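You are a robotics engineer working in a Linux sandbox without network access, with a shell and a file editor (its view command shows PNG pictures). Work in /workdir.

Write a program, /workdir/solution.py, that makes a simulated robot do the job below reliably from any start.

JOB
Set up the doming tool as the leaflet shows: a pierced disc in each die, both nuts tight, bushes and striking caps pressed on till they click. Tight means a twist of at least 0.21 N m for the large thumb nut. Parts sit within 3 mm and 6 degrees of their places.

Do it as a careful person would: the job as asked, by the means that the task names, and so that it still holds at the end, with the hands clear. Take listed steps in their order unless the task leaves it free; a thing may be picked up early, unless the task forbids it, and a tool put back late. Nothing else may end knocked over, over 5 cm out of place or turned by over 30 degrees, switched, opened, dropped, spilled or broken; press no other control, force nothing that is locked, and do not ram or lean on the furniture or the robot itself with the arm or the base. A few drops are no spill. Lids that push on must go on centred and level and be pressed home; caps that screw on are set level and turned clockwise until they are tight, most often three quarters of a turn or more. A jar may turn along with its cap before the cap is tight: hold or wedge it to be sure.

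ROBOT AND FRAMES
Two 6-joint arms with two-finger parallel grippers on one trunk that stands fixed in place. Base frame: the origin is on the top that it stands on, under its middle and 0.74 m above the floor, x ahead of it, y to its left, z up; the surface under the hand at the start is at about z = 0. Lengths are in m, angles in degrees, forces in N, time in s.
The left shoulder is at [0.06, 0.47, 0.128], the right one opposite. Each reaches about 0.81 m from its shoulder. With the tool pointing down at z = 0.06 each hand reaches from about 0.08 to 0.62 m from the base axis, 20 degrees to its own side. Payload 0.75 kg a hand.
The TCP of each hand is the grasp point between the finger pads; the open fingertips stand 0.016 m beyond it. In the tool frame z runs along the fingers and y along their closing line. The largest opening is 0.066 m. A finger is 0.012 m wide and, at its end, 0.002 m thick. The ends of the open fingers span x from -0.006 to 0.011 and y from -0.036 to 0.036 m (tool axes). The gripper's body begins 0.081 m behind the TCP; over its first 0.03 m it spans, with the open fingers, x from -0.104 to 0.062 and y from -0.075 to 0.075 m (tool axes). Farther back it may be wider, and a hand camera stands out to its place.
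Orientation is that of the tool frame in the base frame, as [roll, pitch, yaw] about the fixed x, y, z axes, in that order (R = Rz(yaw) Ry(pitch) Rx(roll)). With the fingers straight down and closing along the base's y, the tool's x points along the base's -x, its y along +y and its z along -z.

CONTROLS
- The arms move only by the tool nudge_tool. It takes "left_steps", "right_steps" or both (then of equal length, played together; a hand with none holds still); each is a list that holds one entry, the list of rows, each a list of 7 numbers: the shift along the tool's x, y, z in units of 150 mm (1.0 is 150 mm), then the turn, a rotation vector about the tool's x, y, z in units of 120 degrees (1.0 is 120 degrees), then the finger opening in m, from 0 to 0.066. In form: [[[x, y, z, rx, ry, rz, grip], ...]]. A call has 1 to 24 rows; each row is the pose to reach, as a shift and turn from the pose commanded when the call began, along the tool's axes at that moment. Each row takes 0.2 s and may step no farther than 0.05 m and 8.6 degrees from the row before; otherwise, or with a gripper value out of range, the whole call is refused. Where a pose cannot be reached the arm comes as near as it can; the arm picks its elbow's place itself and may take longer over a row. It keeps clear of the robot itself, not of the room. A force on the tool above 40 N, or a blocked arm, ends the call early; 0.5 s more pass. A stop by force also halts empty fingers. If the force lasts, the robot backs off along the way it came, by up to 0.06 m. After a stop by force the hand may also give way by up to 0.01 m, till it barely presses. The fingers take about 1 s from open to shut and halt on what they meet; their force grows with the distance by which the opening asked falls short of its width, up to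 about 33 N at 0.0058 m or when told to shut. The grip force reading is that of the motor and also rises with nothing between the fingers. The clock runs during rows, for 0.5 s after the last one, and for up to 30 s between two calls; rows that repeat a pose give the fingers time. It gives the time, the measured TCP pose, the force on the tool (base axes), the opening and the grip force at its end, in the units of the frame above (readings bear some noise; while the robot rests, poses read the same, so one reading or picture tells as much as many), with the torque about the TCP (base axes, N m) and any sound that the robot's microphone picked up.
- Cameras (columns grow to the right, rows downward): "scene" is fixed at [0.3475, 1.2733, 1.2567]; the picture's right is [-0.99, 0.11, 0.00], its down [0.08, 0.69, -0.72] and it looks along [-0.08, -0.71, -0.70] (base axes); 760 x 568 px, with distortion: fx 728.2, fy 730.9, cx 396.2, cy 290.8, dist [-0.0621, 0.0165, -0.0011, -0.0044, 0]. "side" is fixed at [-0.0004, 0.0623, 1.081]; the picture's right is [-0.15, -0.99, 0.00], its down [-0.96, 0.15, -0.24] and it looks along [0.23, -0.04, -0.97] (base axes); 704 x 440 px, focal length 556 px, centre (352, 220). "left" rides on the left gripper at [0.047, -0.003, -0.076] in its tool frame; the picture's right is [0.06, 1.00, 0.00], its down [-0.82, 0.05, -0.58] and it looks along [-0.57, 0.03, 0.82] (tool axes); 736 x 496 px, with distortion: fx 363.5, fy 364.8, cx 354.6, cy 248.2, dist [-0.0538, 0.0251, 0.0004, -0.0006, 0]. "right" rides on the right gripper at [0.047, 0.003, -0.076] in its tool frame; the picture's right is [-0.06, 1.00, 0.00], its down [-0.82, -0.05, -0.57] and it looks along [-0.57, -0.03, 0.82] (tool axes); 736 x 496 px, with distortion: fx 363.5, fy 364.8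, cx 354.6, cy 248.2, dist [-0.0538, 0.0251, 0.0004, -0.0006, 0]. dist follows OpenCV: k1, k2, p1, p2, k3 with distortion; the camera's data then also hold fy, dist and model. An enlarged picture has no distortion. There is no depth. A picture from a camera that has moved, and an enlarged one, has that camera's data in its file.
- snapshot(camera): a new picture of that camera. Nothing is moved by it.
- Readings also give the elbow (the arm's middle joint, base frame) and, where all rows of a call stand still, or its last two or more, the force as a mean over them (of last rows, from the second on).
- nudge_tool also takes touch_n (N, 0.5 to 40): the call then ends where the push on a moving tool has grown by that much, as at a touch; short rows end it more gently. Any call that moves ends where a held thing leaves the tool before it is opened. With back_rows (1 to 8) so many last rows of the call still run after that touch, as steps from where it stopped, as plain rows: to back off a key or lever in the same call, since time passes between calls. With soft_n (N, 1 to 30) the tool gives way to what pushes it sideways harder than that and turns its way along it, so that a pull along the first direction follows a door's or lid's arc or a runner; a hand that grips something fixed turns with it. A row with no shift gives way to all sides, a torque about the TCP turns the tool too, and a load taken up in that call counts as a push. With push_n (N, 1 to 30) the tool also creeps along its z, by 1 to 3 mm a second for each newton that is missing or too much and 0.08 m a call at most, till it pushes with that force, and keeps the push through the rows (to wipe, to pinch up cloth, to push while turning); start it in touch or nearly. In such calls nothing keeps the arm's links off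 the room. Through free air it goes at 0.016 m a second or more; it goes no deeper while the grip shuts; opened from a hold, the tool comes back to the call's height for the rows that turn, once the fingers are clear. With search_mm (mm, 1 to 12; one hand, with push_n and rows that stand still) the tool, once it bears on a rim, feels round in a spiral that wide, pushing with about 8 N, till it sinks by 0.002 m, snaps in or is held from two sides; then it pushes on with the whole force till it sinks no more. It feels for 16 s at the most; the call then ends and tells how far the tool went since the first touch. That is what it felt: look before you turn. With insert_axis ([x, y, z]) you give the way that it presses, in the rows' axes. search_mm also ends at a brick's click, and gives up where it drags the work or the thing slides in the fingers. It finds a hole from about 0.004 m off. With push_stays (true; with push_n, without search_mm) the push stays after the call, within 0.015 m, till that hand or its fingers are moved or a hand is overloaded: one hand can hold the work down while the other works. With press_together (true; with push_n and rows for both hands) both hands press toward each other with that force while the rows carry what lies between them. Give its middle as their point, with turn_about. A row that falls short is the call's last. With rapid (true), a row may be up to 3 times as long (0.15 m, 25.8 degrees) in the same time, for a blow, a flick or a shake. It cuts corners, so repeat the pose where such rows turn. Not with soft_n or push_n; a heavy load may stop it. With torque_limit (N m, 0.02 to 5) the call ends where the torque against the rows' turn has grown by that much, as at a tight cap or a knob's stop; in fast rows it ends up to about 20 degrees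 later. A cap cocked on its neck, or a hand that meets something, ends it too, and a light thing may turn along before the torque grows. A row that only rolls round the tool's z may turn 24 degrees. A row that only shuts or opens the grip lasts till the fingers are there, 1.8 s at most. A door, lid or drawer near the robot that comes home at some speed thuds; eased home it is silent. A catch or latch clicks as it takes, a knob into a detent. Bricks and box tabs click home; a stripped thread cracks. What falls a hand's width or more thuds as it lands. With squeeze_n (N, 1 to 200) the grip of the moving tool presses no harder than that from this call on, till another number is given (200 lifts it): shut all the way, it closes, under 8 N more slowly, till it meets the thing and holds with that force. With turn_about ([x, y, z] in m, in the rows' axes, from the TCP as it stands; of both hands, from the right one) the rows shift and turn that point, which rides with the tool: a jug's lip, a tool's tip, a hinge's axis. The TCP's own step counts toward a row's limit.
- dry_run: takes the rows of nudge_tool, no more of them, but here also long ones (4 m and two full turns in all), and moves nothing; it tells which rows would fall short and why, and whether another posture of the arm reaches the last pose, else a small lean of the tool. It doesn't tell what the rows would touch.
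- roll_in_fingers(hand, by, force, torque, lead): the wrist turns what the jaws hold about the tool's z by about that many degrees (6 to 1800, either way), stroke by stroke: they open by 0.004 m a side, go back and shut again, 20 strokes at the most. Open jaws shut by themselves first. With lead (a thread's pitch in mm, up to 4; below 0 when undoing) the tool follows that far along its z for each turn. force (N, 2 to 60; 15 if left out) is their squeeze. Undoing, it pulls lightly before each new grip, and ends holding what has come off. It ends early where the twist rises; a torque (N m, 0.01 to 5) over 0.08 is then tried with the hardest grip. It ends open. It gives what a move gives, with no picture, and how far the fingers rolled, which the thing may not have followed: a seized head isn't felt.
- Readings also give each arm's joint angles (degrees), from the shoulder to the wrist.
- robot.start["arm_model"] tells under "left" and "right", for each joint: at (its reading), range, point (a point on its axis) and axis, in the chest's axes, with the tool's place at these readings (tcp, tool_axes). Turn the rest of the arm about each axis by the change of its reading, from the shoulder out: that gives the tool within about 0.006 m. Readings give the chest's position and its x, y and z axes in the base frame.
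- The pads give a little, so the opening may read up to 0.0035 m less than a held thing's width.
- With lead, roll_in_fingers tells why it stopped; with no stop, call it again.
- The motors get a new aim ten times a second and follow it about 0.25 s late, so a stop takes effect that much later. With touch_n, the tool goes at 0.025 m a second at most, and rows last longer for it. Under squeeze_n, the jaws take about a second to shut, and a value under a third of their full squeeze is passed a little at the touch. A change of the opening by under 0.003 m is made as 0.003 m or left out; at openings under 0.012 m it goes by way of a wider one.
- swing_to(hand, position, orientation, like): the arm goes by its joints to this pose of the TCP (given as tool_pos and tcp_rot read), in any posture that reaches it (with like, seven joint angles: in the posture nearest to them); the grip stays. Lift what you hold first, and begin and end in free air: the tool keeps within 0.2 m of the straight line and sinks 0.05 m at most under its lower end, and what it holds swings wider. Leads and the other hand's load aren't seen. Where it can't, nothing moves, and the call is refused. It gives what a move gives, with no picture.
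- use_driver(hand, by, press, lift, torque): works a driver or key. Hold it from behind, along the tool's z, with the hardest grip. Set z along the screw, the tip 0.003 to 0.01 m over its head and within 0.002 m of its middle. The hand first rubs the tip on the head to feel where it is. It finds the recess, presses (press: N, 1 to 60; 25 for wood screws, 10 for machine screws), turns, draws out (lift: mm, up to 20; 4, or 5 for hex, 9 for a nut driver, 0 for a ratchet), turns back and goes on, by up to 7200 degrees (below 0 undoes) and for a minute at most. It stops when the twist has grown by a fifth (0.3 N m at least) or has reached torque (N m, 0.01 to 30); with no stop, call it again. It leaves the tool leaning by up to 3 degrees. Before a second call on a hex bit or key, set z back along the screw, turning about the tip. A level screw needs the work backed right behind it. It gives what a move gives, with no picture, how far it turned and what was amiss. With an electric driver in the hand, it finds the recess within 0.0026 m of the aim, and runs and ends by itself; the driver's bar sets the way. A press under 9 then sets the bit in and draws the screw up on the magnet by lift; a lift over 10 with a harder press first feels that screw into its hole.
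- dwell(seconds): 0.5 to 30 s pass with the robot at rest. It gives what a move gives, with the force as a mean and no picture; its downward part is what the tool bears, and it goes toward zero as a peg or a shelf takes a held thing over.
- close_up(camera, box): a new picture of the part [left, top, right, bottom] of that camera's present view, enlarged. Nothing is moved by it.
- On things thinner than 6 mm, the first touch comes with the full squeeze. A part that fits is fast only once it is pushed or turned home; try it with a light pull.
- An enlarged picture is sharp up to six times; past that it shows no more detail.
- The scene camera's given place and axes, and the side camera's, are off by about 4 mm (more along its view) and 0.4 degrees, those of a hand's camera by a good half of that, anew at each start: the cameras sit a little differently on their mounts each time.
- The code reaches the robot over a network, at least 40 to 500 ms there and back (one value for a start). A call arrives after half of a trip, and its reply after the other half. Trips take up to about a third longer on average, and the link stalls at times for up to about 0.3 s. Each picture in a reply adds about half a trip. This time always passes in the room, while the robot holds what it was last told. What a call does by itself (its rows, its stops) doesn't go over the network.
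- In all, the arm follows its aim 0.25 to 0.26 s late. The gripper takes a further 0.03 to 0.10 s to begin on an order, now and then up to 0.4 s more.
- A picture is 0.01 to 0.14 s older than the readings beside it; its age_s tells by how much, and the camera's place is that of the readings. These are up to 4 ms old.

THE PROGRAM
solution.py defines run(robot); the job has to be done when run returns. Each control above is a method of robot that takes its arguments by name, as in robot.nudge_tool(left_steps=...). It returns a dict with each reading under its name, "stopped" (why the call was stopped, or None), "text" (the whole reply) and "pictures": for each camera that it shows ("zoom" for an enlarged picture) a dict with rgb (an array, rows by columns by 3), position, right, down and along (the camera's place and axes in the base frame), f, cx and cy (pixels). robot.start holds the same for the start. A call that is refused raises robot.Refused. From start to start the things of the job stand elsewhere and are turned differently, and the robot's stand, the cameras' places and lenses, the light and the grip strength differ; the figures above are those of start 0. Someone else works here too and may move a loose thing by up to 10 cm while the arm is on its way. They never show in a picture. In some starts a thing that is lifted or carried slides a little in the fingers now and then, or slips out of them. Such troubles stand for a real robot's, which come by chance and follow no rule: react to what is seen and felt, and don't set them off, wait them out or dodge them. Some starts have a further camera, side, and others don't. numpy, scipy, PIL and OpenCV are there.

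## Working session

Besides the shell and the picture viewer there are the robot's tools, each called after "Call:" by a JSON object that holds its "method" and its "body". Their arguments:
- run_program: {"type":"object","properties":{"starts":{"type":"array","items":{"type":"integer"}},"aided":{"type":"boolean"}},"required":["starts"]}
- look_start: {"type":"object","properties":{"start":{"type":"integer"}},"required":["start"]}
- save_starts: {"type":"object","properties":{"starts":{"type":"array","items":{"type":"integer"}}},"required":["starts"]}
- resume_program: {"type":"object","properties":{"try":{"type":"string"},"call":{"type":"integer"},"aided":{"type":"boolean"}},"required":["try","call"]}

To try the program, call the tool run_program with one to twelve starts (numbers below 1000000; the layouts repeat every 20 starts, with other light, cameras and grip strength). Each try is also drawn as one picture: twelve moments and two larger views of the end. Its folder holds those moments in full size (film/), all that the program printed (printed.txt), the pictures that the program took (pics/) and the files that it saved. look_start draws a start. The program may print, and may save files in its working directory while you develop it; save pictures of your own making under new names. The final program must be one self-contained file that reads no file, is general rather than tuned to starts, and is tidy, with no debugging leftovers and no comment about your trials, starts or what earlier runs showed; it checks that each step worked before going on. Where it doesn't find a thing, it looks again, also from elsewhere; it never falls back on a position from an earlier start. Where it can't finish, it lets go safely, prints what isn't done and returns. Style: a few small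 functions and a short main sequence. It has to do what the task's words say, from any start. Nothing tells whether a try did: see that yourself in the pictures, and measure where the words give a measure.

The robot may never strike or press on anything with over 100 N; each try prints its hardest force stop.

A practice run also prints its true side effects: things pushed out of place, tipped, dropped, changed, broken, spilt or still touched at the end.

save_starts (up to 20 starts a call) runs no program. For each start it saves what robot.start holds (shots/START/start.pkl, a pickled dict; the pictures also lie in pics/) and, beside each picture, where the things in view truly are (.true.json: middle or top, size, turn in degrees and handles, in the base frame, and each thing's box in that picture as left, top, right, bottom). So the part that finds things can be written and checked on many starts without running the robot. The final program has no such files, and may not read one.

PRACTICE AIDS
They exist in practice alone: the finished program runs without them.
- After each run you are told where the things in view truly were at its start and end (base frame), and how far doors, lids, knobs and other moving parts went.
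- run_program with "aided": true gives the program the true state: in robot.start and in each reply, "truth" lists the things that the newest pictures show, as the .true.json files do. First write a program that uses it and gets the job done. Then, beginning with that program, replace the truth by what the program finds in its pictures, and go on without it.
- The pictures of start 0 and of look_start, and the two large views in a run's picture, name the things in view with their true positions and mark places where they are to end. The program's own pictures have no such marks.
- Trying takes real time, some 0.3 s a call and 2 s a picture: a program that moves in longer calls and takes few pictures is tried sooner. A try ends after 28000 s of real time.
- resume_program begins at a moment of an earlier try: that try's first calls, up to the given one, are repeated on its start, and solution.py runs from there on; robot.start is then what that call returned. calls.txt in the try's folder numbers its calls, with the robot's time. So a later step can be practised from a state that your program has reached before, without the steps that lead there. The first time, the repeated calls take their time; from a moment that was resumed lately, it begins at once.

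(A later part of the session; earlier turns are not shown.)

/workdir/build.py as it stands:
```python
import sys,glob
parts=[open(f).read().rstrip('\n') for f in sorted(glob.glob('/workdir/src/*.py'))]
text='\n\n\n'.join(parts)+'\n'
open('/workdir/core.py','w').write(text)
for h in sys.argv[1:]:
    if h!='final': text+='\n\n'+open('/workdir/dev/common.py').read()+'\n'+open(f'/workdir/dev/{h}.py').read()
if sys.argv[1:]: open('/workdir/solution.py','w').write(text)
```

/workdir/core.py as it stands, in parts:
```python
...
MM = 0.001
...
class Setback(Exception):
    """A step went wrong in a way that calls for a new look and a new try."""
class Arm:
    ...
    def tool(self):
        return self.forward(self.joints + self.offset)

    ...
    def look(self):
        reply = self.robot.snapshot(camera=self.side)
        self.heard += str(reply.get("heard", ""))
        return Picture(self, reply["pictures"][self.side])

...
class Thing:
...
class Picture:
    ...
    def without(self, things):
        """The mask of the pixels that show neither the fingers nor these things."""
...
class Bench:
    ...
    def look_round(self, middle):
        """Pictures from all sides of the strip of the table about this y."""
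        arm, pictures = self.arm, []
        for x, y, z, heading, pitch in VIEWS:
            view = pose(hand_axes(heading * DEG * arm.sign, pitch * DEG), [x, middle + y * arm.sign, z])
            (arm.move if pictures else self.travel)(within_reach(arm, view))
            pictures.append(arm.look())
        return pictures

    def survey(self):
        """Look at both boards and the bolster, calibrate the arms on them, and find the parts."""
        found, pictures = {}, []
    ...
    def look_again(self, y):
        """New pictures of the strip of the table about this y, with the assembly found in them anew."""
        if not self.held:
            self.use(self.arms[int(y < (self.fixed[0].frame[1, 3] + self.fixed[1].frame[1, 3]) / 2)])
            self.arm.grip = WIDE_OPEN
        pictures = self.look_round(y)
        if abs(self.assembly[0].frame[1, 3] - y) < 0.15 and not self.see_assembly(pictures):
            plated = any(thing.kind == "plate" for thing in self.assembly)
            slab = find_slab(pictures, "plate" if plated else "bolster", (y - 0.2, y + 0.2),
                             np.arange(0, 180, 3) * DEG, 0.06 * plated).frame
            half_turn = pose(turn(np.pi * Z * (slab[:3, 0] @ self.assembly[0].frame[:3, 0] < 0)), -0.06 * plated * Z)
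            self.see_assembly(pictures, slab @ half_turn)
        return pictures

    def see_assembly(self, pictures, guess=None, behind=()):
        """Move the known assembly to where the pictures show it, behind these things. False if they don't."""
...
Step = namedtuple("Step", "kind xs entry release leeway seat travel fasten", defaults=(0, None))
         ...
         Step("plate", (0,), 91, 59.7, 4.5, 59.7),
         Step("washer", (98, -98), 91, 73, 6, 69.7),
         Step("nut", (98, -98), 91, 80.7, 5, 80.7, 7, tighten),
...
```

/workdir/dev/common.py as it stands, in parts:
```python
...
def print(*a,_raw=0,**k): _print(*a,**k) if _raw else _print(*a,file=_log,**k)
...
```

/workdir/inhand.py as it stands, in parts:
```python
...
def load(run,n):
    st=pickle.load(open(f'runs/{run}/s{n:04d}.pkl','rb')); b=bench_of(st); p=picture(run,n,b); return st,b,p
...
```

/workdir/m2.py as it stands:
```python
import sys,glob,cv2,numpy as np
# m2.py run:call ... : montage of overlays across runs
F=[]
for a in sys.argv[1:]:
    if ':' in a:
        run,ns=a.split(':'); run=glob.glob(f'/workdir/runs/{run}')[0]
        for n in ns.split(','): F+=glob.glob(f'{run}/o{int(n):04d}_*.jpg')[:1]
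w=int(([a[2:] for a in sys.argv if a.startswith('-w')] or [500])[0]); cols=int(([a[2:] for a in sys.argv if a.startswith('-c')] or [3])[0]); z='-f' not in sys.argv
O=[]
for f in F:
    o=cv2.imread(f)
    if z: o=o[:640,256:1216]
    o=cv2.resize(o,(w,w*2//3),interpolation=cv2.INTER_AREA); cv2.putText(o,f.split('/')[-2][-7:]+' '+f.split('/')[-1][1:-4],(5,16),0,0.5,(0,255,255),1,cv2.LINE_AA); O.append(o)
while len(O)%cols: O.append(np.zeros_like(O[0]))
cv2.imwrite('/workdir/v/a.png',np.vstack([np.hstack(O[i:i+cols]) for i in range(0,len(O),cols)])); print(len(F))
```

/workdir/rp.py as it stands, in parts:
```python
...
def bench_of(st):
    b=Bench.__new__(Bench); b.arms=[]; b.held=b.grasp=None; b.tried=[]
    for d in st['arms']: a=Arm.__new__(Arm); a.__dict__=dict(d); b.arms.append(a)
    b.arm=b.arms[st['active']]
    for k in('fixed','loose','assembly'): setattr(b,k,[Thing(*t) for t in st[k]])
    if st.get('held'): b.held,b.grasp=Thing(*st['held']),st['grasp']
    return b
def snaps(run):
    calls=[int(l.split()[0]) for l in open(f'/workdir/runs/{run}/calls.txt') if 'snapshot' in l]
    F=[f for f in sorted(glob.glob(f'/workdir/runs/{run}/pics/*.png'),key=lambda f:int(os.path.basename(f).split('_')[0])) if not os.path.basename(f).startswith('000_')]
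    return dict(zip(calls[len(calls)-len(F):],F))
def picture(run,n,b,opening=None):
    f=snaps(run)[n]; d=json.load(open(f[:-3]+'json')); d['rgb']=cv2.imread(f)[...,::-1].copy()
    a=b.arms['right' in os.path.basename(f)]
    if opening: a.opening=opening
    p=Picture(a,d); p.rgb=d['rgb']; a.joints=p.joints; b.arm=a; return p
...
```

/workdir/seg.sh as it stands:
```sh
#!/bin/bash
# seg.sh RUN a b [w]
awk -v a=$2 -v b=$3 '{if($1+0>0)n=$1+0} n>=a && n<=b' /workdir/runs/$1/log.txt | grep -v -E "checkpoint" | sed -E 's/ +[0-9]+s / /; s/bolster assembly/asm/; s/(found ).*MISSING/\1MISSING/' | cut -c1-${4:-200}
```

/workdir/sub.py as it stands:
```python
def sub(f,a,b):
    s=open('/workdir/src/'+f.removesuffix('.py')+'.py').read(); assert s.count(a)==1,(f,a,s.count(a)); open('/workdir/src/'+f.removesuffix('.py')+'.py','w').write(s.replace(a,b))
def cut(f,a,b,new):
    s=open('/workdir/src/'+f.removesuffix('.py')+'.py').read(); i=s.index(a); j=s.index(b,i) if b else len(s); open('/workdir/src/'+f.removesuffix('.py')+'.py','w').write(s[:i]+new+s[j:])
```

Call:
{"method": "resume_program", "body": {"try": "035_start7", "call": 57, "aided": true}}

```text
start 7: the program ran to its end; ended at 833 s after 393 calls; force stops 1, the hardest at 40 N; side effects: none; picture: runs/039_start7/film.png
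truly, at the start (base frame, m): die bolster middle [0.288, -0.039, 0.046], turned -91.0 degrees; guide plate middle [0.345, -0.405, 0.026], turned 0.0 degrees; cup die middle [0.423, 0.322, 0.024], turned -141.0 degrees; pierced disc middle [0.35, 0.305, 0.024], turned -90.0 degrees; post sleeve middle [0.224, 0.223, 0.03], turned -153.0 degrees; thick washer middle [0.285, 0.315, 0.021], turned -90.0 degrees; doming punch middle [0.425, -0.134, 0.018], turned 3.0 degrees; cup die middle [0.435, 0.143, 0.024], turned 56.0 degrees; pierced disc middle [0.35, 0.23, 0.024], turned -90.0 degrees; post sleeve middle [0.298, 0.099, 0.02], turned -36.0 degrees; thick washer middle [0.285, 0.2, 0.021], turned -90.0 degrees; doming punch middle [0.433, -0.32, 0.044], turned -90.0 degrees; large thumb nut middle [0.243, 0.275, 0.017], turned -90.0 degrees; guide bush middle [0.348, -0.217, 0.02], turned 77.0 degrees; striking cap middle [0.263, -0.205, 0.019], turned 167.0 degrees; large thumb nut middle [0.228, 0.327, 0.017], turned 58.0 degrees
truly, at the end (base frame, m): die bolster middle [0.288, -0.039, 0.046], turned -91.0 degrees; guide plate middle [0.288, -0.039, 0.065], turned 89.0 degrees; cup die middle [0.288, -0.004, 0.033], turned -157.0 degrees; pierced disc middle [0.287, -0.075, 0.046], turned -119.0 degrees; post sleeve middle [0.29, 0.059, 0.039], turned -152.0 degrees; thick washer middle [0.285, -0.137, 0.072], turned -175.0 degrees; doming punch middle [0.425, -0.134, 0.018], turned 3.0 degrees; cup die middle [0.287, -0.075, 0.033], turned 25.0 degrees; pierced disc middle [0.288, -0.004, 0.046], turned -106.0 degrees; post sleeve middle [0.286, -0.137, 0.039], turned -173.0 degrees; thick washer middle [0.29, 0.059, 0.072], turned -116.0 degrees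; doming punch middle [0.433, -0.32, 0.044], turned -90.0 degrees; large thumb nut middle [0.242, 0.276, 0.017], turned -90.0 degrees; guide bush middle [0.348, -0.217, 0.02], turned 77.0 degrees; striking cap middle [0.263, -0.205, 0.019], turned 167.0 degrees; large thumb nut middle [0.227, 0.328, 0.017], turned 58.0 degrees
```

```bash
cd /workdir && grep -A12 SHOVE runs/039_start7/log.txt | cut -c1-150; grep -v "^ \|^==" runs/039_start7/log.txt
```

```text
SHOVE -30 60 15
  57    0s l  leg die [442.2 142.1 23.4] lean 1 tool 1 pitch 0 cost 0.0 
  60  125s l die check [-0.7 0.4 -0.7][-0.2 0.6 0.1] 1.27
  66  134s l die grip open 55.1 [2.2 -3.7 23.2]
  70  141s l die hand [0.1 0.0 -0.3][0.2 0.8 -0.0] 0.86 0.87 
  70  141s l bolster assembly [5.1 -4.4 0.1][-0.0 -0.0 -0.0] 0.22
  83  167s l bolster assembly [1.0 -1.9 -0.1][0.0 0.0 -0.1] 0.20
  83  167s l bolster assembly [29.6 -97.6 -0.4][0.1 0.1 -15.7] 0.23
  86  176s l die hand [-0.4 0.1 -0.1][0.3 1.5 -0.0] 0.82 0.86 
  86  176s l bolster assembly [6.1 -5.9 -0.1][0.0 -0.0 -0.1] 0.24
  99  202s l bolster assembly [1.9 1.1 -0.0][-0.0 0.0 -0.2] 0.21
  99  202s l bolster assembly [31.5 -98.9 -0.0][0.1 0.1 -16.7] 0.23
 102  211s l die hand [0.4 -0.2 0.2][-0.0 1.1 0.0] 0.82 0.82 
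--
SHOVE 12 -9 3
 217  425s l  leg sleeve [230.8 222.8 29.7] lean 0 tool 0 pitch 0 cost 0.0 
 220  432s l sleeve check [-0.3 0.1 1.1][-0.5 -0.3 -0.0] 1.26
 225  440s l sleeve grip open 22.2 [3.0 -3.0 33.9]
 229  446s l sleeve hand [0.5 -0.1 0.4][-0.1 -0.3 -0.0] 1.16 1.17 
 229  446s l bolster assembly [-5.8 6.6 -0.0][-0.0 0.0 0.0] 0.34
 242  471s l bolster assembly [-6.0 5.0 -0.4][-0.0 0.0 0.1] 0.40
 242  471s l bolster assembly [-11.5 8.9 -0.5][-0.0 0.0 -2.8] 0.69
 246  480s l sleeve hand [0.2 -0.1 -0.0][-0.1 0.6 0.0] 1.13 1.12 
 246  480s l bolster assembly [-0.3 -0.3 -0.3][-0.0 0.0 -0.4] 0.78
 257  498s l  lowered  [0.3 0.2 75.7]4 [0.4 -0.0 71.8]5 [0.1 -0.6 68.3]4 [0.5 -0.2 54.4]3 [-0.3 0.3 40.3]3 [-0.6 0.5 31.3]10 [-1.2 1.2 22.0]11 [-1.4 1
 261  502s l bolster assembly [0.5 -0.5 -0.4][-0.0 -0.0 0.2] 0.67
 261  502s l sleeve seat [-1.3 1.1 0.9][-0.7 0.4 0.0] 1.04
--
SHOVE 20 -70 -25
 316  595s l  leg washer [291.9 199.4 21.1] lean 0 tool 10 pitch 10 cost 9.9 
 321  608s l washer check [-0.6 0.6 0.6][0.1 0.2 0.0] 1.15
 327  618s l washer grip open 22.9 [1.2 -1.8 9.9]
 331  624s l washer hand [0.6 -0.0 0.3][0.0 0.3 -0.0] 0.73 0.73 
 331  624s l bolster assembly [1.0 1.1 0.0][0.0 0.0 -0.1] 0.17
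 344  649s l bolster assembly [1.8 -2.2 -0.1][-0.0 -0.0 0.0] 0.19
 344  649s l bolster assembly [-20.0 71.1 0.5][-0.1 0.0 24.6] 0.68
 348  659s l washer hand [0.2 0.0 0.3][0.0 0.6 -0.0] 0.96 1.04 
 348  659s l bolster assembly [0.1 0.1 0.5][0.0 0.0 0.0] 0.71
 355  669s l  lowered  [0.6 -1.0 18.5]4 [-0.4 0.1 13.9]4 [-0.8 -0.3 0.1]3 22.6
 359  673s l bolster assembly [-0.1 -0.1 -0.1][-0.0 0.0 0.0] 0.71
 359  673s l washer seat [0.8 -0.9 -0.4][0.3 -0.2 0.0] 1.11
--
SHOVE -8 8 0
 359  673s l  leg washer [292.4 314.8 20.8] lean 0 tool 20 pitch 20 cost 13.7 
 362  680s l washer check [-0.7 -0.1 0.2][-0.6 -0.4 0.0] 1.05
 365  686s l washer grip open 22.6 [1.3 1.3 10.3]
washer: it can't be set down as it is held
 369  695s l washer hand [-1.4 -0.0 0.1][0.0 0.3 -0.0] 1.08 1.07 
 371  697s l washer hand [0.2 0.4 -0.1][0.0 -0.1 -0.0] 1.09 1.09 
 373  700s l  lowered  [0.3 -0.5 3.5]4 [-0.9 0.2 -0.7]6 22.6
 377  704s l washer check [-2.0 0.5 0.2][-0.3 -0.4 -0.0] 1.14
 390  731s l  found bus[354,-218,21]0.00 bus[321,-314,21]0.00 cap[269,-205,17]0.00 cap[246,-317,17]0.00 nut[250,275,16]0.00 nut[235,327,16]0.00 pun[43
 390  731s r  leg washer [178.0 0.5 2.3] lean 0 tool 0 pitch 0 cost 0.0 
 396  747s r washer check [0.1 -1.2 -0.1][0.2 -0.2 0.0] 1.16
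 402  755s r washer grip open 22.9 [0.8 2.9 14.9]
SHOVE -30 60 15
die: stopped in row 5 (left hand): the force on the tool passed its limit at 40 N (the readings are from after the stop); the commanded pose is now the measured one
SHOVE 12 -9 3
SHOVE 20 -70 -25
SHOVE -8 8 0
washer: it can't be set down as it is held
DONE
```

```bash
cd /workdir && ./seg.sh 039_start7 100 180 170; python3 m2.py 039_start7:73,75,77,79,81,83 -c3 -w500
```

```text
 102 l die hand [0.4 -0.2 0.2][-0.0 1.1 0.0] 0.82 0.82 
 102 l asm [3.1 -1.2 -0.0][0.0 -0.0 -0.0] 0.25
 115 l asm [-3.1 -2.1 -0.1][-0.0 0.0 0.0] 0.19
 115 l asm [29.3 -97.6 -0.4][0.1 0.1 -16.2] 0.23
   STOP 120 nudge_tool stopped in row 5 (left hand): the force on the tool passed its limit a [0.2728, -0.0083, 0.0663] [3.8, -7.3, 3.3] [62.9, 36.3, 0.0, 67.3, 8.4, 75.0
die: stopped in row 5 (left hand): the force on the tool passed its limit at 40 N (the readings are from after the stop); the commanded pose is now the measured one
 125 l die hand [-2.4 -0.1 0.4][-0.0 -0.3 0.0] 0.44 0.64 
 127 l die hand [-0.2 -0.0 0.2][-0.1 -0.1 0.0] 0.46 0.59 
 131 l  lowered  [-0.2 0.5 0.2]-2 55.1
 135 l die check [-0.6 4.1 -0.7][-0.2 0.3 0.3] 1.30
 148 l asm [6.4 0.8 -0.1][0.0 0.0 0.1] 0.21
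 148 l asm [30.2 -60.0 -0.5][0.1 0.1 -15.0] 0.82
 148 l  found pla[351,-406,26]0.00 sle[231,223,30]0.00 sle[305,99,20]T56:0.00 bus[354,-218,21]0.00 bus[321,-314,21]0.00 cap[269,-205,17]0.00 cap[246,-317,17]0.00 nut[250,
 148 r  leg die [179.5 -15.8 14.3] lean 0 tool 0 pitch 0 cost 0.0 
 154 r die check [0.4 -0.8 -1.5][-0.4 -0.4 0.3] 1.38
 158 r die grip open 55.5 [0.4 2.6 24.3]
 162 r die hand [-0.2 -0.3 -0.8][0.1 0.4 0.0] 1.05 1.10 
 162 r asm [0.2 -0.8 -0.6][-0.0 -0.0 0.3] 0.66
 164 r die hand [0.5 0.2 -0.8][0.1 0.0 -0.0] 1.19 1.20 
 164 r asm [-0.0 0.1 -0.1][-0.0 -0.0 -0.0] 0.64
 171 r  lowered  [0.5 0.8 5.0]-4 [0.2 -0.3 1.4]-1 [0.1 -0.5 0.6]3 55.5
 175 r asm [-0.1 0.4 -0.1][-0.0 -0.0 0.1] 0.72
 175 r die seat [-0.0 -1.0 0.6][-0.6 0.5 -0.1] 1.40
 175 l  leg disc [357.5 229.3 23.6] lean 0 tool 0 pitch 0 cost 0.0 
 180 l disc check [-0.5 -0.1 -0.5][-0.7 0.3 0.1] 1.65
1
```

View /workdir/v/a.png

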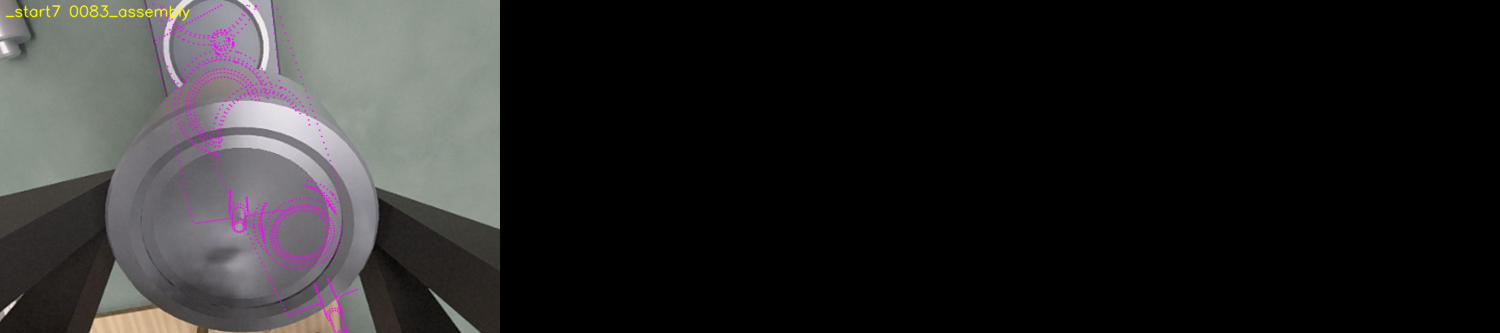

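```bash
cd /workdir && python3 - <<'E'
from sub import *
sub('90_main','Step("washer", (98, -98), 91, 73, 6, 69.7)','Step("washer", (98, -98), 91, 76, 6, 69.7)')
sub('70_bench','''            pictures.append(arm.look())
        return pictures
''','''            pictures.append(arm.look())
            if self.held:
                pictures[-1].clear = pictures[-1].without([Thing(self.held.kind, arm.tool @ inv(self.grasp))])
        return pictures
''')
sub('70_bench','''            self.see_assembly(pictures, slab @ half_turn)
''','''            if not self.see_assembly(pictures, slab @ half_turn) and self.held:
                raise Setback("the bolster isn't where it was")
''')
E
python3 build.py; cat > t7.py <<'E'
from t6 import *
core.note=lambda *a,**k: print(a[0],*( [(a[3][:3,3]/MM).round(1),round(a[4],2)] if len(a)>3 else []))
run='039_start7'
for n1 in 83,99,115:
    st=pickle.load(open(f'runs/{run}/s{n1:04d}.pkl','rb')); b=bench_of(st); N=[n for n in snaps(run) if n<=n1][-6:]; P=[]
    for n in N:
        p=picture(run,n,b); p.clear=p.without([Thing(b.held.kind,b.arm.tool@inv(b.grasp))]); P.append(p)
    b.look_round=lambda y:P
    try: b.look_again(b.assembly[0].frame[1,3])
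    except Setback as e: print(e)
E
python3 t7.py
```

```text
assembly [265.9  14.1   0.4] 0.15
assembly [293.  -39.6   0.2] 0.81
assembly [267.9  19.7   0.4] 0.17
assembly [293.  -39.6   0.4] 0.78
assembly [264.9  19.2   0.3] 0.15
assembly [293.  -39.4   0. ] 0.8
```

```bash
cd /workdir && echo '{}' > dev/resume.json && python3 build.py full && cp -r src old/src_c
```

```text
(no output)
```

Call:
{"method": "run_program", "body": {"starts": [32,34,35,36,37,38,39,29], "aided": true}}

```text
start 32: the program ran to its end; ended at 1185 s after 749 calls; force stops 0; side effects: none; picture: runs/040_start32/film.png
truly, at the start (base frame, m): die bolster middle [0.233, -0.096, 0.046], turned -89.0 degrees; guide plate middle [0.299, -0.468, 0.026], turned 2.0 degrees; cup die middle [0.381, 0.207, 0.024], turned 75.0 degrees; pierced disc middle [0.3, 0.255, 0.024], turned -90.0 degrees; post sleeve middle [0.199, 0.04, 0.021], turned 12.0 degrees; thick washer middle [0.235, 0.265, 0.021], turned -90.0 degrees; doming punch middle [0.381, -0.295, 0.044], turned -88.0 degrees; cup die middle [0.38, 0.128, 0.024], turned -90.0 degrees; pierced disc middle [0.3, 0.18, 0.024], turned -90.0 degrees; post sleeve middle [0.326, 0.111, 0.03], turned -176.0 degrees; thick washer middle [0.235, 0.15, 0.021], turned -90.0 degrees; doming punch middle [0.384, -0.38, 0.044], turned -88.0 degrees; large thumb nut middle [0.296, 0.06, 0.009], turned -83.0 degrees; guide bush middle [0.303, -0.275, 0.02], turned 101.0 degrees; striking cap middle [0.194, -0.319, 0.019], turned 3.0 degrees; large thumb nut middle [0.181, 0.199, 0.017], turned 157.0 degrees
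truly, at the end (base frame, m): die bolster middle [0.233, -0.096, 0.046], turned -89.0 degrees; guide plate middle [0.232, -0.097, 0.065], turned 91.0 degrees; cup die middle [0.233, -0.061, 0.033], turned 90.0 degrees; pierced disc middle [0.232, -0.132, 0.046], turned -87.0 degrees; post sleeve middle [0.234, -0.194, 0.039], turned 120.0 degrees; thick washer middle [0.234, -0.195, 0.072], turned -73.0 degrees; doming punch middle [0.231, -0.061, 0.082], turned -88.0 degrees; cup die middle [0.233, -0.132, 0.033], turned -165.0 degrees; pierced disc middle [0.233, -0.061, 0.046], turned 164.0 degrees; post sleeve middle [0.232, 0.001, 0.039], turned 154.0 degrees; thick washer middle [0.232, 0.002, 0.072], turned -103.0 degrees; doming punch middle [0.232, -0.132, 0.082], turned -88.0 degrees; large thumb nut middle [0.234, -0.194, 0.081], turned -74.0 degrees; guide bush middle [0.233, -0.133, 0.071], turned 132.0 degrees; striking cap middle [0.232, -0.132, 0.118], turned 18.0 degrees; large thumb nut middle [0.232, 0.002, 0.081], turned 53.0 degrees

start 34: the program ran to its end; ended at 1050 s after 674 calls; force stops 0; side effects: none; picture: runs/040_start34/film.png
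truly, at the start (base frame, m): die bolster middle [0.231, 0.006, 0.046], turned 3.0 degrees; guide plate middle [0.276, -0.4, 0.026], turned -4.0 degrees; cup die middle [0.368, 0.234, 0.024], turned 166.0 degrees; pierced disc middle [0.3, 0.305, 0.024], turned -90.0 degrees; post sleeve middle [0.36, 0.174, 0.03], turned 80.0 degrees; thick washer middle [0.235, 0.315, 0.021], turned -90.0 degrees; doming punch middle [0.383, -0.147, 0.018], turned -5.0 degrees; cup die middle [0.366, 0.104, 0.021], turned -107.0 degrees; pierced disc middle [0.3, 0.23, 0.024], turned -90.0 degrees; post sleeve middle [0.248, 0.25, 0.03], turned -103.0 degrees; thick washer middle [0.235, 0.2, 0.021], turned -90.0 degrees; doming punch middle [0.369, -0.321, 0.044], turned -94.0 degrees; large thumb nut middle [0.208, 0.125, 0.017], turned 84.0 degrees; guide bush middle [0.287, -0.231, 0.02], turned -94.0 degrees; striking cap middle [0.201, -0.196, 0.019], turned 63.0 degrees; large thumb nut middle [0.27, 0.148, 0.017], turned -45.0 degrees
truly, at the end (base frame, m): die bolster middle [0.231, 0.006, 0.046], turned 3.0 degrees; guide plate middle [0.231, 0.006, 0.065], turned 3.0 degrees; cup die middle [0.266, 0.008, 0.033], turned -176.0 degrees; pierced disc middle [0.196, 0.005, 0.046], turned -116.0 degrees; post sleeve middle [0.133, 0.001, 0.039], turned 97.0 degrees; thick washer middle [0.133, 0.001, 0.072], turned -75.0 degrees; doming punch middle [0.195, 0.005, 0.082], turned 170.0 degrees; cup die middle [0.195, 0.005, 0.033], turned -42.0 degrees; pierced disc middle [0.266, 0.009, 0.046], turned -88.0 degrees; post sleeve middle [0.329, 0.012, 0.039], turned -99.0 degrees; thick washer middle [0.328, 0.012, 0.072], turned -75.0 degrees; doming punch middle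 [0.267, 0.008, 0.082], turned -74.0 degrees; large thumb nut middle [0.328, 0.012, 0.081], turned 119.0 degrees; guide bush middle [0.267, 0.009, 0.071], turned -91.0 degrees; striking cap middle [0.267, 0.008, 0.118], turned 66.0 degrees; large thumb nut middle [0.133, 0.001, 0.081], turned 165.0 degrees

start 35: the program ran to its end; ended at 839 s after 534 calls; force stops 43, the hardest at 40 N; side effects: none; picture: runs/040_start35/film.png
truly, at the start (base frame, m): die bolster middle [0.319, -0.089, 0.046], turned 32.0 degrees; guide plate middle [0.325, -0.466, 0.026], turned 1.0 degrees; cup die middle [0.43, 0.232, 0.024], turned -90.0 degrees; pierced disc middle [0.35, 0.255, 0.024], turned -90.0 degrees; post sleeve middle [0.353, 0.125, 0.03], turned -11.0 degrees; thick washer middle [0.285, 0.265, 0.021], turned -90.0 degrees; doming punch middle [0.41, -0.294, 0.044], turned -89.0 degrees; cup die middle [0.43, 0.128, 0.024], turned -90.0 degrees; pierced disc middle [0.35, 0.18, 0.024], turned -90.0 degrees; post sleeve middle [0.428, 0.034, 0.011], turned -2.0 degrees; thick washer middle [0.285, 0.15, 0.021], turned -90.0 degrees; doming punch middle [0.411, -0.379, 0.044], turned -89.0 degrees; large thumb nut middle [0.256, 0.211, 0.017], turned 14.0 degrees; guide bush middle [0.346, -0.301, 0.02], turned -87.0 degrees; striking cap middle [0.237, -0.298, 0.019], turned -89.0 degrees; large thumb nut middle [0.243, 0.13, 0.017], turned -90.0 degrees
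truly, at the end (base frame, m): die bolster middle [0.299, -0.124, 0.046], turned 17.0 degrees; guide plate middle [0.299, -0.125, 0.065], turned 17.0 degrees; cup die middle [0.265, -0.134, 0.033], turned -104.0 degrees; pierced disc middle [0.265, -0.134, 0.046], turned -120.0 degrees; post sleeve middle [0.392, -0.096, 0.039], turned 9.0 degrees; thick washer middle [0.206, -0.152, 0.072], turned -5.0 degrees; doming punch middle [0.41, -0.294, 0.044], turned -89.0 degrees; cup die middle [0.333, -0.114, 0.033], turned -88.0 degrees; pierced disc middle [0.333, -0.114, 0.046], turned -106.0 degrees; post sleeve middle [0.206, -0.153, 0.039], turned -176.0 degrees; thick washer middle [0.393, -0.097, 0.072], turned -63.0 degrees; doming punch middle [0.411, -0.379, 0.044], turned -89.0 degrees; large thumb nut middle [0.172, 0.006, 0.008], turned -15.0 degrees; guide bush middle [0.346, -0.301, 0.02], turned -87.0 degrees; striking cap middle [0.237, -0.298, 0.019], turned -89.0 degrees; large thumb nut middle [0.393, -0.096, 0.087], turned 50.0 degrees

start 36: the program ran to its end; ended at 1098 s after 694 calls; force stops 0; side effects: none; picture: runs/040_start36/film.png
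truly, at the start (base frame, m): die bolster middle [0.325, -0.077, 0.046], turned -17.0 degrees; guide plate middle [0.326, -0.455, 0.026], turned -7.0 degrees; cup die middle [0.43, 0.205, 0.024], turned -22.0 degrees; pierced disc middle [0.35, 0.255, 0.024], turned -90.0 degrees; post sleeve middle [0.225, 0.181, 0.03], turned -159.0 degrees; thick washer middle [0.285, 0.265, 0.021], turned -90.0 degrees; doming punch middle [0.435, -0.203, 0.018], turned -5.0 degrees; cup die middle [0.402, 0.091, 0.024], turned -42.0 degrees; pierced disc middle [0.35, 0.18, 0.024], turned -90.0 degrees; post sleeve middle [0.247, 0.085, 0.03], turned -7.0 degrees; thick washer middle [0.285, 0.15, 0.021], turned -90.0 degrees; doming punch middle [0.423, -0.381, 0.044], turned -97.0 degrees; large thumb nut middle [0.437, 0.28, 0.017], turned -180.0 degrees; guide bush middle [0.346, -0.286, 0.02], turned -97.0 degrees; striking cap middle [0.29, -0.248, 0.019], turned -83.0 degrees; large thumb nut middle [0.326, 0.06, 0.009], turned -91.0 degrees
truly, at the end (base frame, m): die bolster middle [0.325, -0.078, 0.046], turned -18.0 degrees; guide plate middle [0.325, -0.078, 0.065], turned -17.0 degrees; cup die middle [0.36, -0.088, 0.033], turned -9.0 degrees; pierced disc middle [0.29, -0.067, 0.046], turned -108.0 degrees; post sleeve middle [0.232, -0.048, 0.039], turned -116.0 degrees; thick washer middle [0.232, -0.048, 0.072], turned -67.0 degrees; doming punch middle [0.36, -0.089, 0.082], turned -63.0 degrees; cup die middle [0.29, -0.067, 0.033], turned -45.0 degrees; pierced disc middle [0.359, -0.088, 0.046], turned -120.0 degrees; post sleeve middle [0.418, -0.108, 0.039], turned -69.0 degrees; thick washer middle [0.419, -0.107, 0.072], turned -123.0 degrees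; doming punch middle [0.29, -0.067, 0.082], turned -84.0 degrees; large thumb nut middle [0.232, -0.048, 0.081], turned 51.0 degrees; guide bush middle [0.359, -0.089, 0.071], turned -85.0 degrees; striking cap middle [0.36, -0.089, 0.118], turned -85.0 degrees; large thumb nut middle [0.419, -0.107, 0.081], turned -81.0 degrees

start 37: the program ran to its end; ended at 1238 s after 707 calls; force stops 0; side effects: none; picture: runs/040_start37/film.png
truly, at the start (base frame, m): die bolster middle [0.332, -0.084, 0.046], turned 177.0 degrees; guide plate middle [0.336, -0.516, 0.026], turned 5.0 degrees; cup die middle [0.43, 0.182, 0.024], turned -90.0 degrees; pierced disc middle [0.35, 0.205, 0.024], turned -90.0 degrees; post sleeve middle [0.243, 0.16, 0.03], turned 64.0 degrees; thick washer middle [0.285, 0.215, 0.021], turned -90.0 degrees; doming punch middle [0.409, -0.285, 0.035], turned 1.0 degrees; cup die middle [0.43, 0.078, 0.024], turned -90.0 degrees; pierced disc middle [0.35, 0.13, 0.024], turned -90.0 degrees; post sleeve middle [0.351, 0.053, 0.03], turned 175.0 degrees; thick washer middle [0.285, 0.1, 0.021], turned -90.0 degrees; doming punch middle [0.417, -0.424, 0.044], turned -85.0 degrees; large thumb nut middle [0.231, 0.232, 0.017], turned 72.0 degrees; guide bush middle [0.323, -0.347, 0.02], turned -85.0 degrees; striking cap middle [0.252, -0.308, 0.016], turned -75.0 degrees; large thumb nut middle [0.231, 0.012, 0.012], turned 77.0 degrees
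truly, at the end (base frame, m): die bolster middle [0.332, -0.084, 0.046], turned 177.0 degrees; guide plate middle [0.332, -0.084, 0.065], turned -2.0 degrees; cup die middle [0.368, -0.086, 0.033], turned 147.0 degrees; pierced disc middle [0.368, -0.086, 0.046], turned -96.0 degrees; post sleeve middle [0.43, -0.088, 0.039], turned -10.0 degrees; thick washer middle [0.43, -0.088, 0.072], turned -63.0 degrees; doming punch middle [0.297, -0.083, 0.082], turned 28.0 degrees; cup die middle [0.296, -0.082, 0.033], turned -63.0 degrees; pierced disc middle [0.296, -0.083, 0.046], turned 95.0 degrees; post sleeve middle [0.234, -0.08, 0.039], turned 157.0 degrees; thick washer middle [0.234, -0.08, 0.072], turned -94.0 degrees; doming punch middle [0.368, -0.086, 0.082], turned -29.0 degrees; large thumb nut middle [0.234, -0.08, 0.081], turned 36.0 degrees; guide bush middle [0.296, -0.083, 0.071], turned -61.0 degrees; striking cap middle [0.368, -0.086, 0.118], turned -108.0 degrees; large thumb nut middle [0.43, -0.089, 0.081], turned 103.0 degrees

start 38: the program ran to its end; ended at 2511 s after 1632 calls; force stops 0; side effects: none; picture: runs/040_start38/film.png
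truly, at the start (base frame, m): die bolster middle [0.229, -0.081, 0.046], turned 35.0 degrees; guide plate middle [0.295, -0.405, 0.026], turned 0.0 degrees; cup die middle [0.387, 0.341, 0.024], turned 114.0 degrees; pierced disc middle [0.305, 0.311, 0.024], turned -94.0 degrees; post sleeve middle [0.257, 0.155, 0.03], turned 49.0 degrees; thick washer middle [0.241, 0.325, 0.021], turned -94.0 degrees; doming punch middle [0.383, -0.235, 0.044], turned -90.0 degrees; cup die middle [0.374, 0.126, 0.024], turned 98.0 degrees; pierced disc middle [0.301, 0.236, 0.024], turned -94.0 degrees; post sleeve middle [0.25, 0.256, 0.03], turned 11.0 degrees; thick washer middle [0.234, 0.21, 0.021], turned -94.0 degrees; doming punch middle [0.383, -0.32, 0.044], turned -90.0 degrees; large thumb nut middle [0.192, 0.244, 0.017], turned 149.0 degrees; guide bush middle [0.295, -0.235, 0.02], turned -90.0 degrees; striking cap middle [0.21, -0.235, 0.019], turned -90.0 degrees; large thumb nut middle [0.191, 0.192, 0.017], turned -94.0 degrees
truly, at the end (base frame, m): die bolster middle [0.229, -0.08, 0.046], turned 35.0 degrees; guide plate middle [0.229, -0.08, 0.065], turned 35.0 degrees; cup die middle [0.199, -0.102, 0.033], turned -31.0 degrees; pierced disc middle [0.257, -0.059, 0.046], turned -104.0 degrees; post sleeve middle [0.309, -0.024, 0.039], turned -36.0 degrees; thick washer middle [0.149, -0.137, 0.075], turned -71.0 degrees; doming punch middle [0.258, -0.059, 0.082], turned -85.0 degrees; cup die middle [0.258, -0.059, 0.033], turned 148.0 degrees; pierced disc middle [0.2, -0.102, 0.046], turned -134.0 degrees; post sleeve middle [0.149, -0.137, 0.039], turned 77.0 degrees; thick washer middle [0.149, -0.137, 0.071], turned -143.0 degrees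; doming punch middle [0.199, -0.1, 0.082], turned -85.0 degrees; large thumb nut middle [0.309, -0.024, 0.081], turned 155.0 degrees; guide bush middle [0.259, -0.059, 0.071], turned -70.0 degrees; striking cap middle [0.258, -0.059, 0.118], turned -86.0 degrees; large thumb nut middle [0.149, -0.137, 0.084], turned 92.0 degrees

start 39: the program ran to its end; ended at 1924 s after 965 calls; force stops 0; side effects: none; picture: runs/040_start39/film.png
truly, at the start (base frame, m): die bolster middle [0.3, -0.048, 0.046], turned 11.0 degrees; guide plate middle [0.324, -0.482, 0.026], turned -6.0 degrees; cup die middle [0.421, 0.283, 0.024], turned -165.0 degrees; pierced disc middle [0.35, 0.255, 0.024], turned -90.0 degrees; post sleeve middle [0.336, 0.115, 0.03], turned -8.0 degrees; thick washer middle [0.285, 0.265, 0.021], turned -90.0 degrees; doming punch middle [0.418, -0.238, 0.035], turned -27.0 degrees; cup die middle [0.43, 0.128, 0.024], turned -90.0 degrees; pierced disc middle [0.35, 0.18, 0.024], turned -90.0 degrees; post sleeve middle [0.33, 0.04, 0.011], turned -177.0 degrees; thick washer middle [0.285, 0.15, 0.021], turned -90.0 degrees; doming punch middle [0.42, -0.406, 0.044], turned -96.0 degrees; large thumb nut middle [0.223, 0.229, 0.017], turned 165.0 degrees; guide bush middle [0.344, -0.272, 0.018], turned 24.0 degrees; striking cap middle [0.236, -0.29, 0.019], turned 14.0 degrees; large thumb nut middle [0.228, 0.094, 0.017], turned -45.0 degrees
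truly, at the end (base frame, m): die bolster middle [0.3, -0.049, 0.046], turned 11.0 degrees; guide plate middle [0.3, -0.049, 0.065], turned 10.0 degrees; cup die middle [0.265, -0.055, 0.033], turned 84.0 degrees; pierced disc middle [0.336, -0.042, 0.046], turned -110.0 degrees; post sleeve middle [0.396, -0.031, 0.039], turned 34.0 degrees; thick washer middle [0.387, -0.021, 0.081], turned -75.0 degrees; doming punch middle [0.418, -0.238, 0.035], turned -27.0 degrees; cup die middle [0.336, -0.041, 0.033], turned -65.0 degrees; pierced disc middle [0.265, -0.055, 0.046], turned -126.0 degrees; post sleeve middle [0.204, -0.067, 0.039], turned -105.0 degrees; thick washer middle [0.397, -0.045, 0.081], turned -108.0 degrees; doming punch middle [0.42, -0.406, 0.044], turned -96.0 degrees; large thumb nut middle [0.223, 0.23, 0.017], turned 165.0 degrees; guide bush middle [0.344, -0.272, 0.018], turned 24.0 degrees; striking cap middle [0.236, -0.29, 0.019], turned 14.0 degrees; large thumb nut middle [0.228, 0.095, 0.017], turned -45.0 degrees

start 29: the program ran to its end; ended at 1189 s after 732 calls; force stops 0; side effects: none; picture: runs/040_start29/film.png
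truly, at the start (base frame, m): die bolster middle [0.24, 0.047, 0.046], turned 34.0 degrees; guide plate middle [0.274, -0.305, 0.026], turned -7.0 degrees; cup die middle [0.38, 0.382, 0.024], turned -90.0 degrees; pierced disc middle [0.3, 0.405, 0.024], turned -90.0 degrees; post sleeve middle [0.149, 0.203, 0.011], turned -43.0 degrees; thick washer middle [0.235, 0.415, 0.021], turned -90.0 degrees; doming punch middle [0.381, -0.146, 0.044], turned -97.0 degrees; cup die middle [0.38, 0.278, 0.024], turned -90.0 degrees; pierced disc middle [0.3, 0.33, 0.024], turned -90.0 degrees; post sleeve middle [0.382, 0.204, 0.021], turned 37.0 degrees; thick washer middle [0.235, 0.3, 0.021], turned -90.0 degrees; doming punch middle [0.371, -0.231, 0.044], turned -97.0 degrees; large thumb nut middle [0.204, 0.351, 0.017], turned 143.0 degrees; guide bush middle [0.303, -0.107, 0.02], turned 2.0 degrees; striking cap middle [0.198, -0.117, 0.019], turned 94.0 degrees; large thumb nut middle [0.281, 0.277, 0.017], turned -91.0 degrees
truly, at the end (base frame, m): die bolster middle [0.24, 0.047, 0.046], turned 34.0 degrees; guide plate middle [0.24, 0.047, 0.065], turned 34.0 degrees; cup die middle [0.209, 0.027, 0.033], turned -131.0 degrees; pierced disc middle [0.209, 0.027, 0.046], turned -177.0 degrees; post sleeve middle [0.158, -0.007, 0.039], turned 41.0 degrees; thick washer middle [0.158, -0.007, 0.072], turned -168.0 degrees; doming punch middle [0.209, 0.027, 0.082], turned -77.0 degrees; cup die middle [0.269, 0.067, 0.033], turned -131.0 degrees; pierced disc middle [0.269, 0.067, 0.046], turned -115.0 degrees; post sleeve middle [0.32, 0.102, 0.039], turned 84.0 degrees; thick washer middle [0.321, 0.101, 0.072], turned -102.0 degrees; doming punch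 middle [0.27, 0.067, 0.082], turned -75.0 degrees; large thumb nut middle [0.321, 0.101, 0.081], turned 72.0 degrees; guide bush middle [0.27, 0.067, 0.071], turned 6.0 degrees; striking cap middle [0.27, 0.067, 0.118], turned 114.0 degrees; large thumb nut middle [0.158, -0.008, 0.081], turned -167.0 degrees
```

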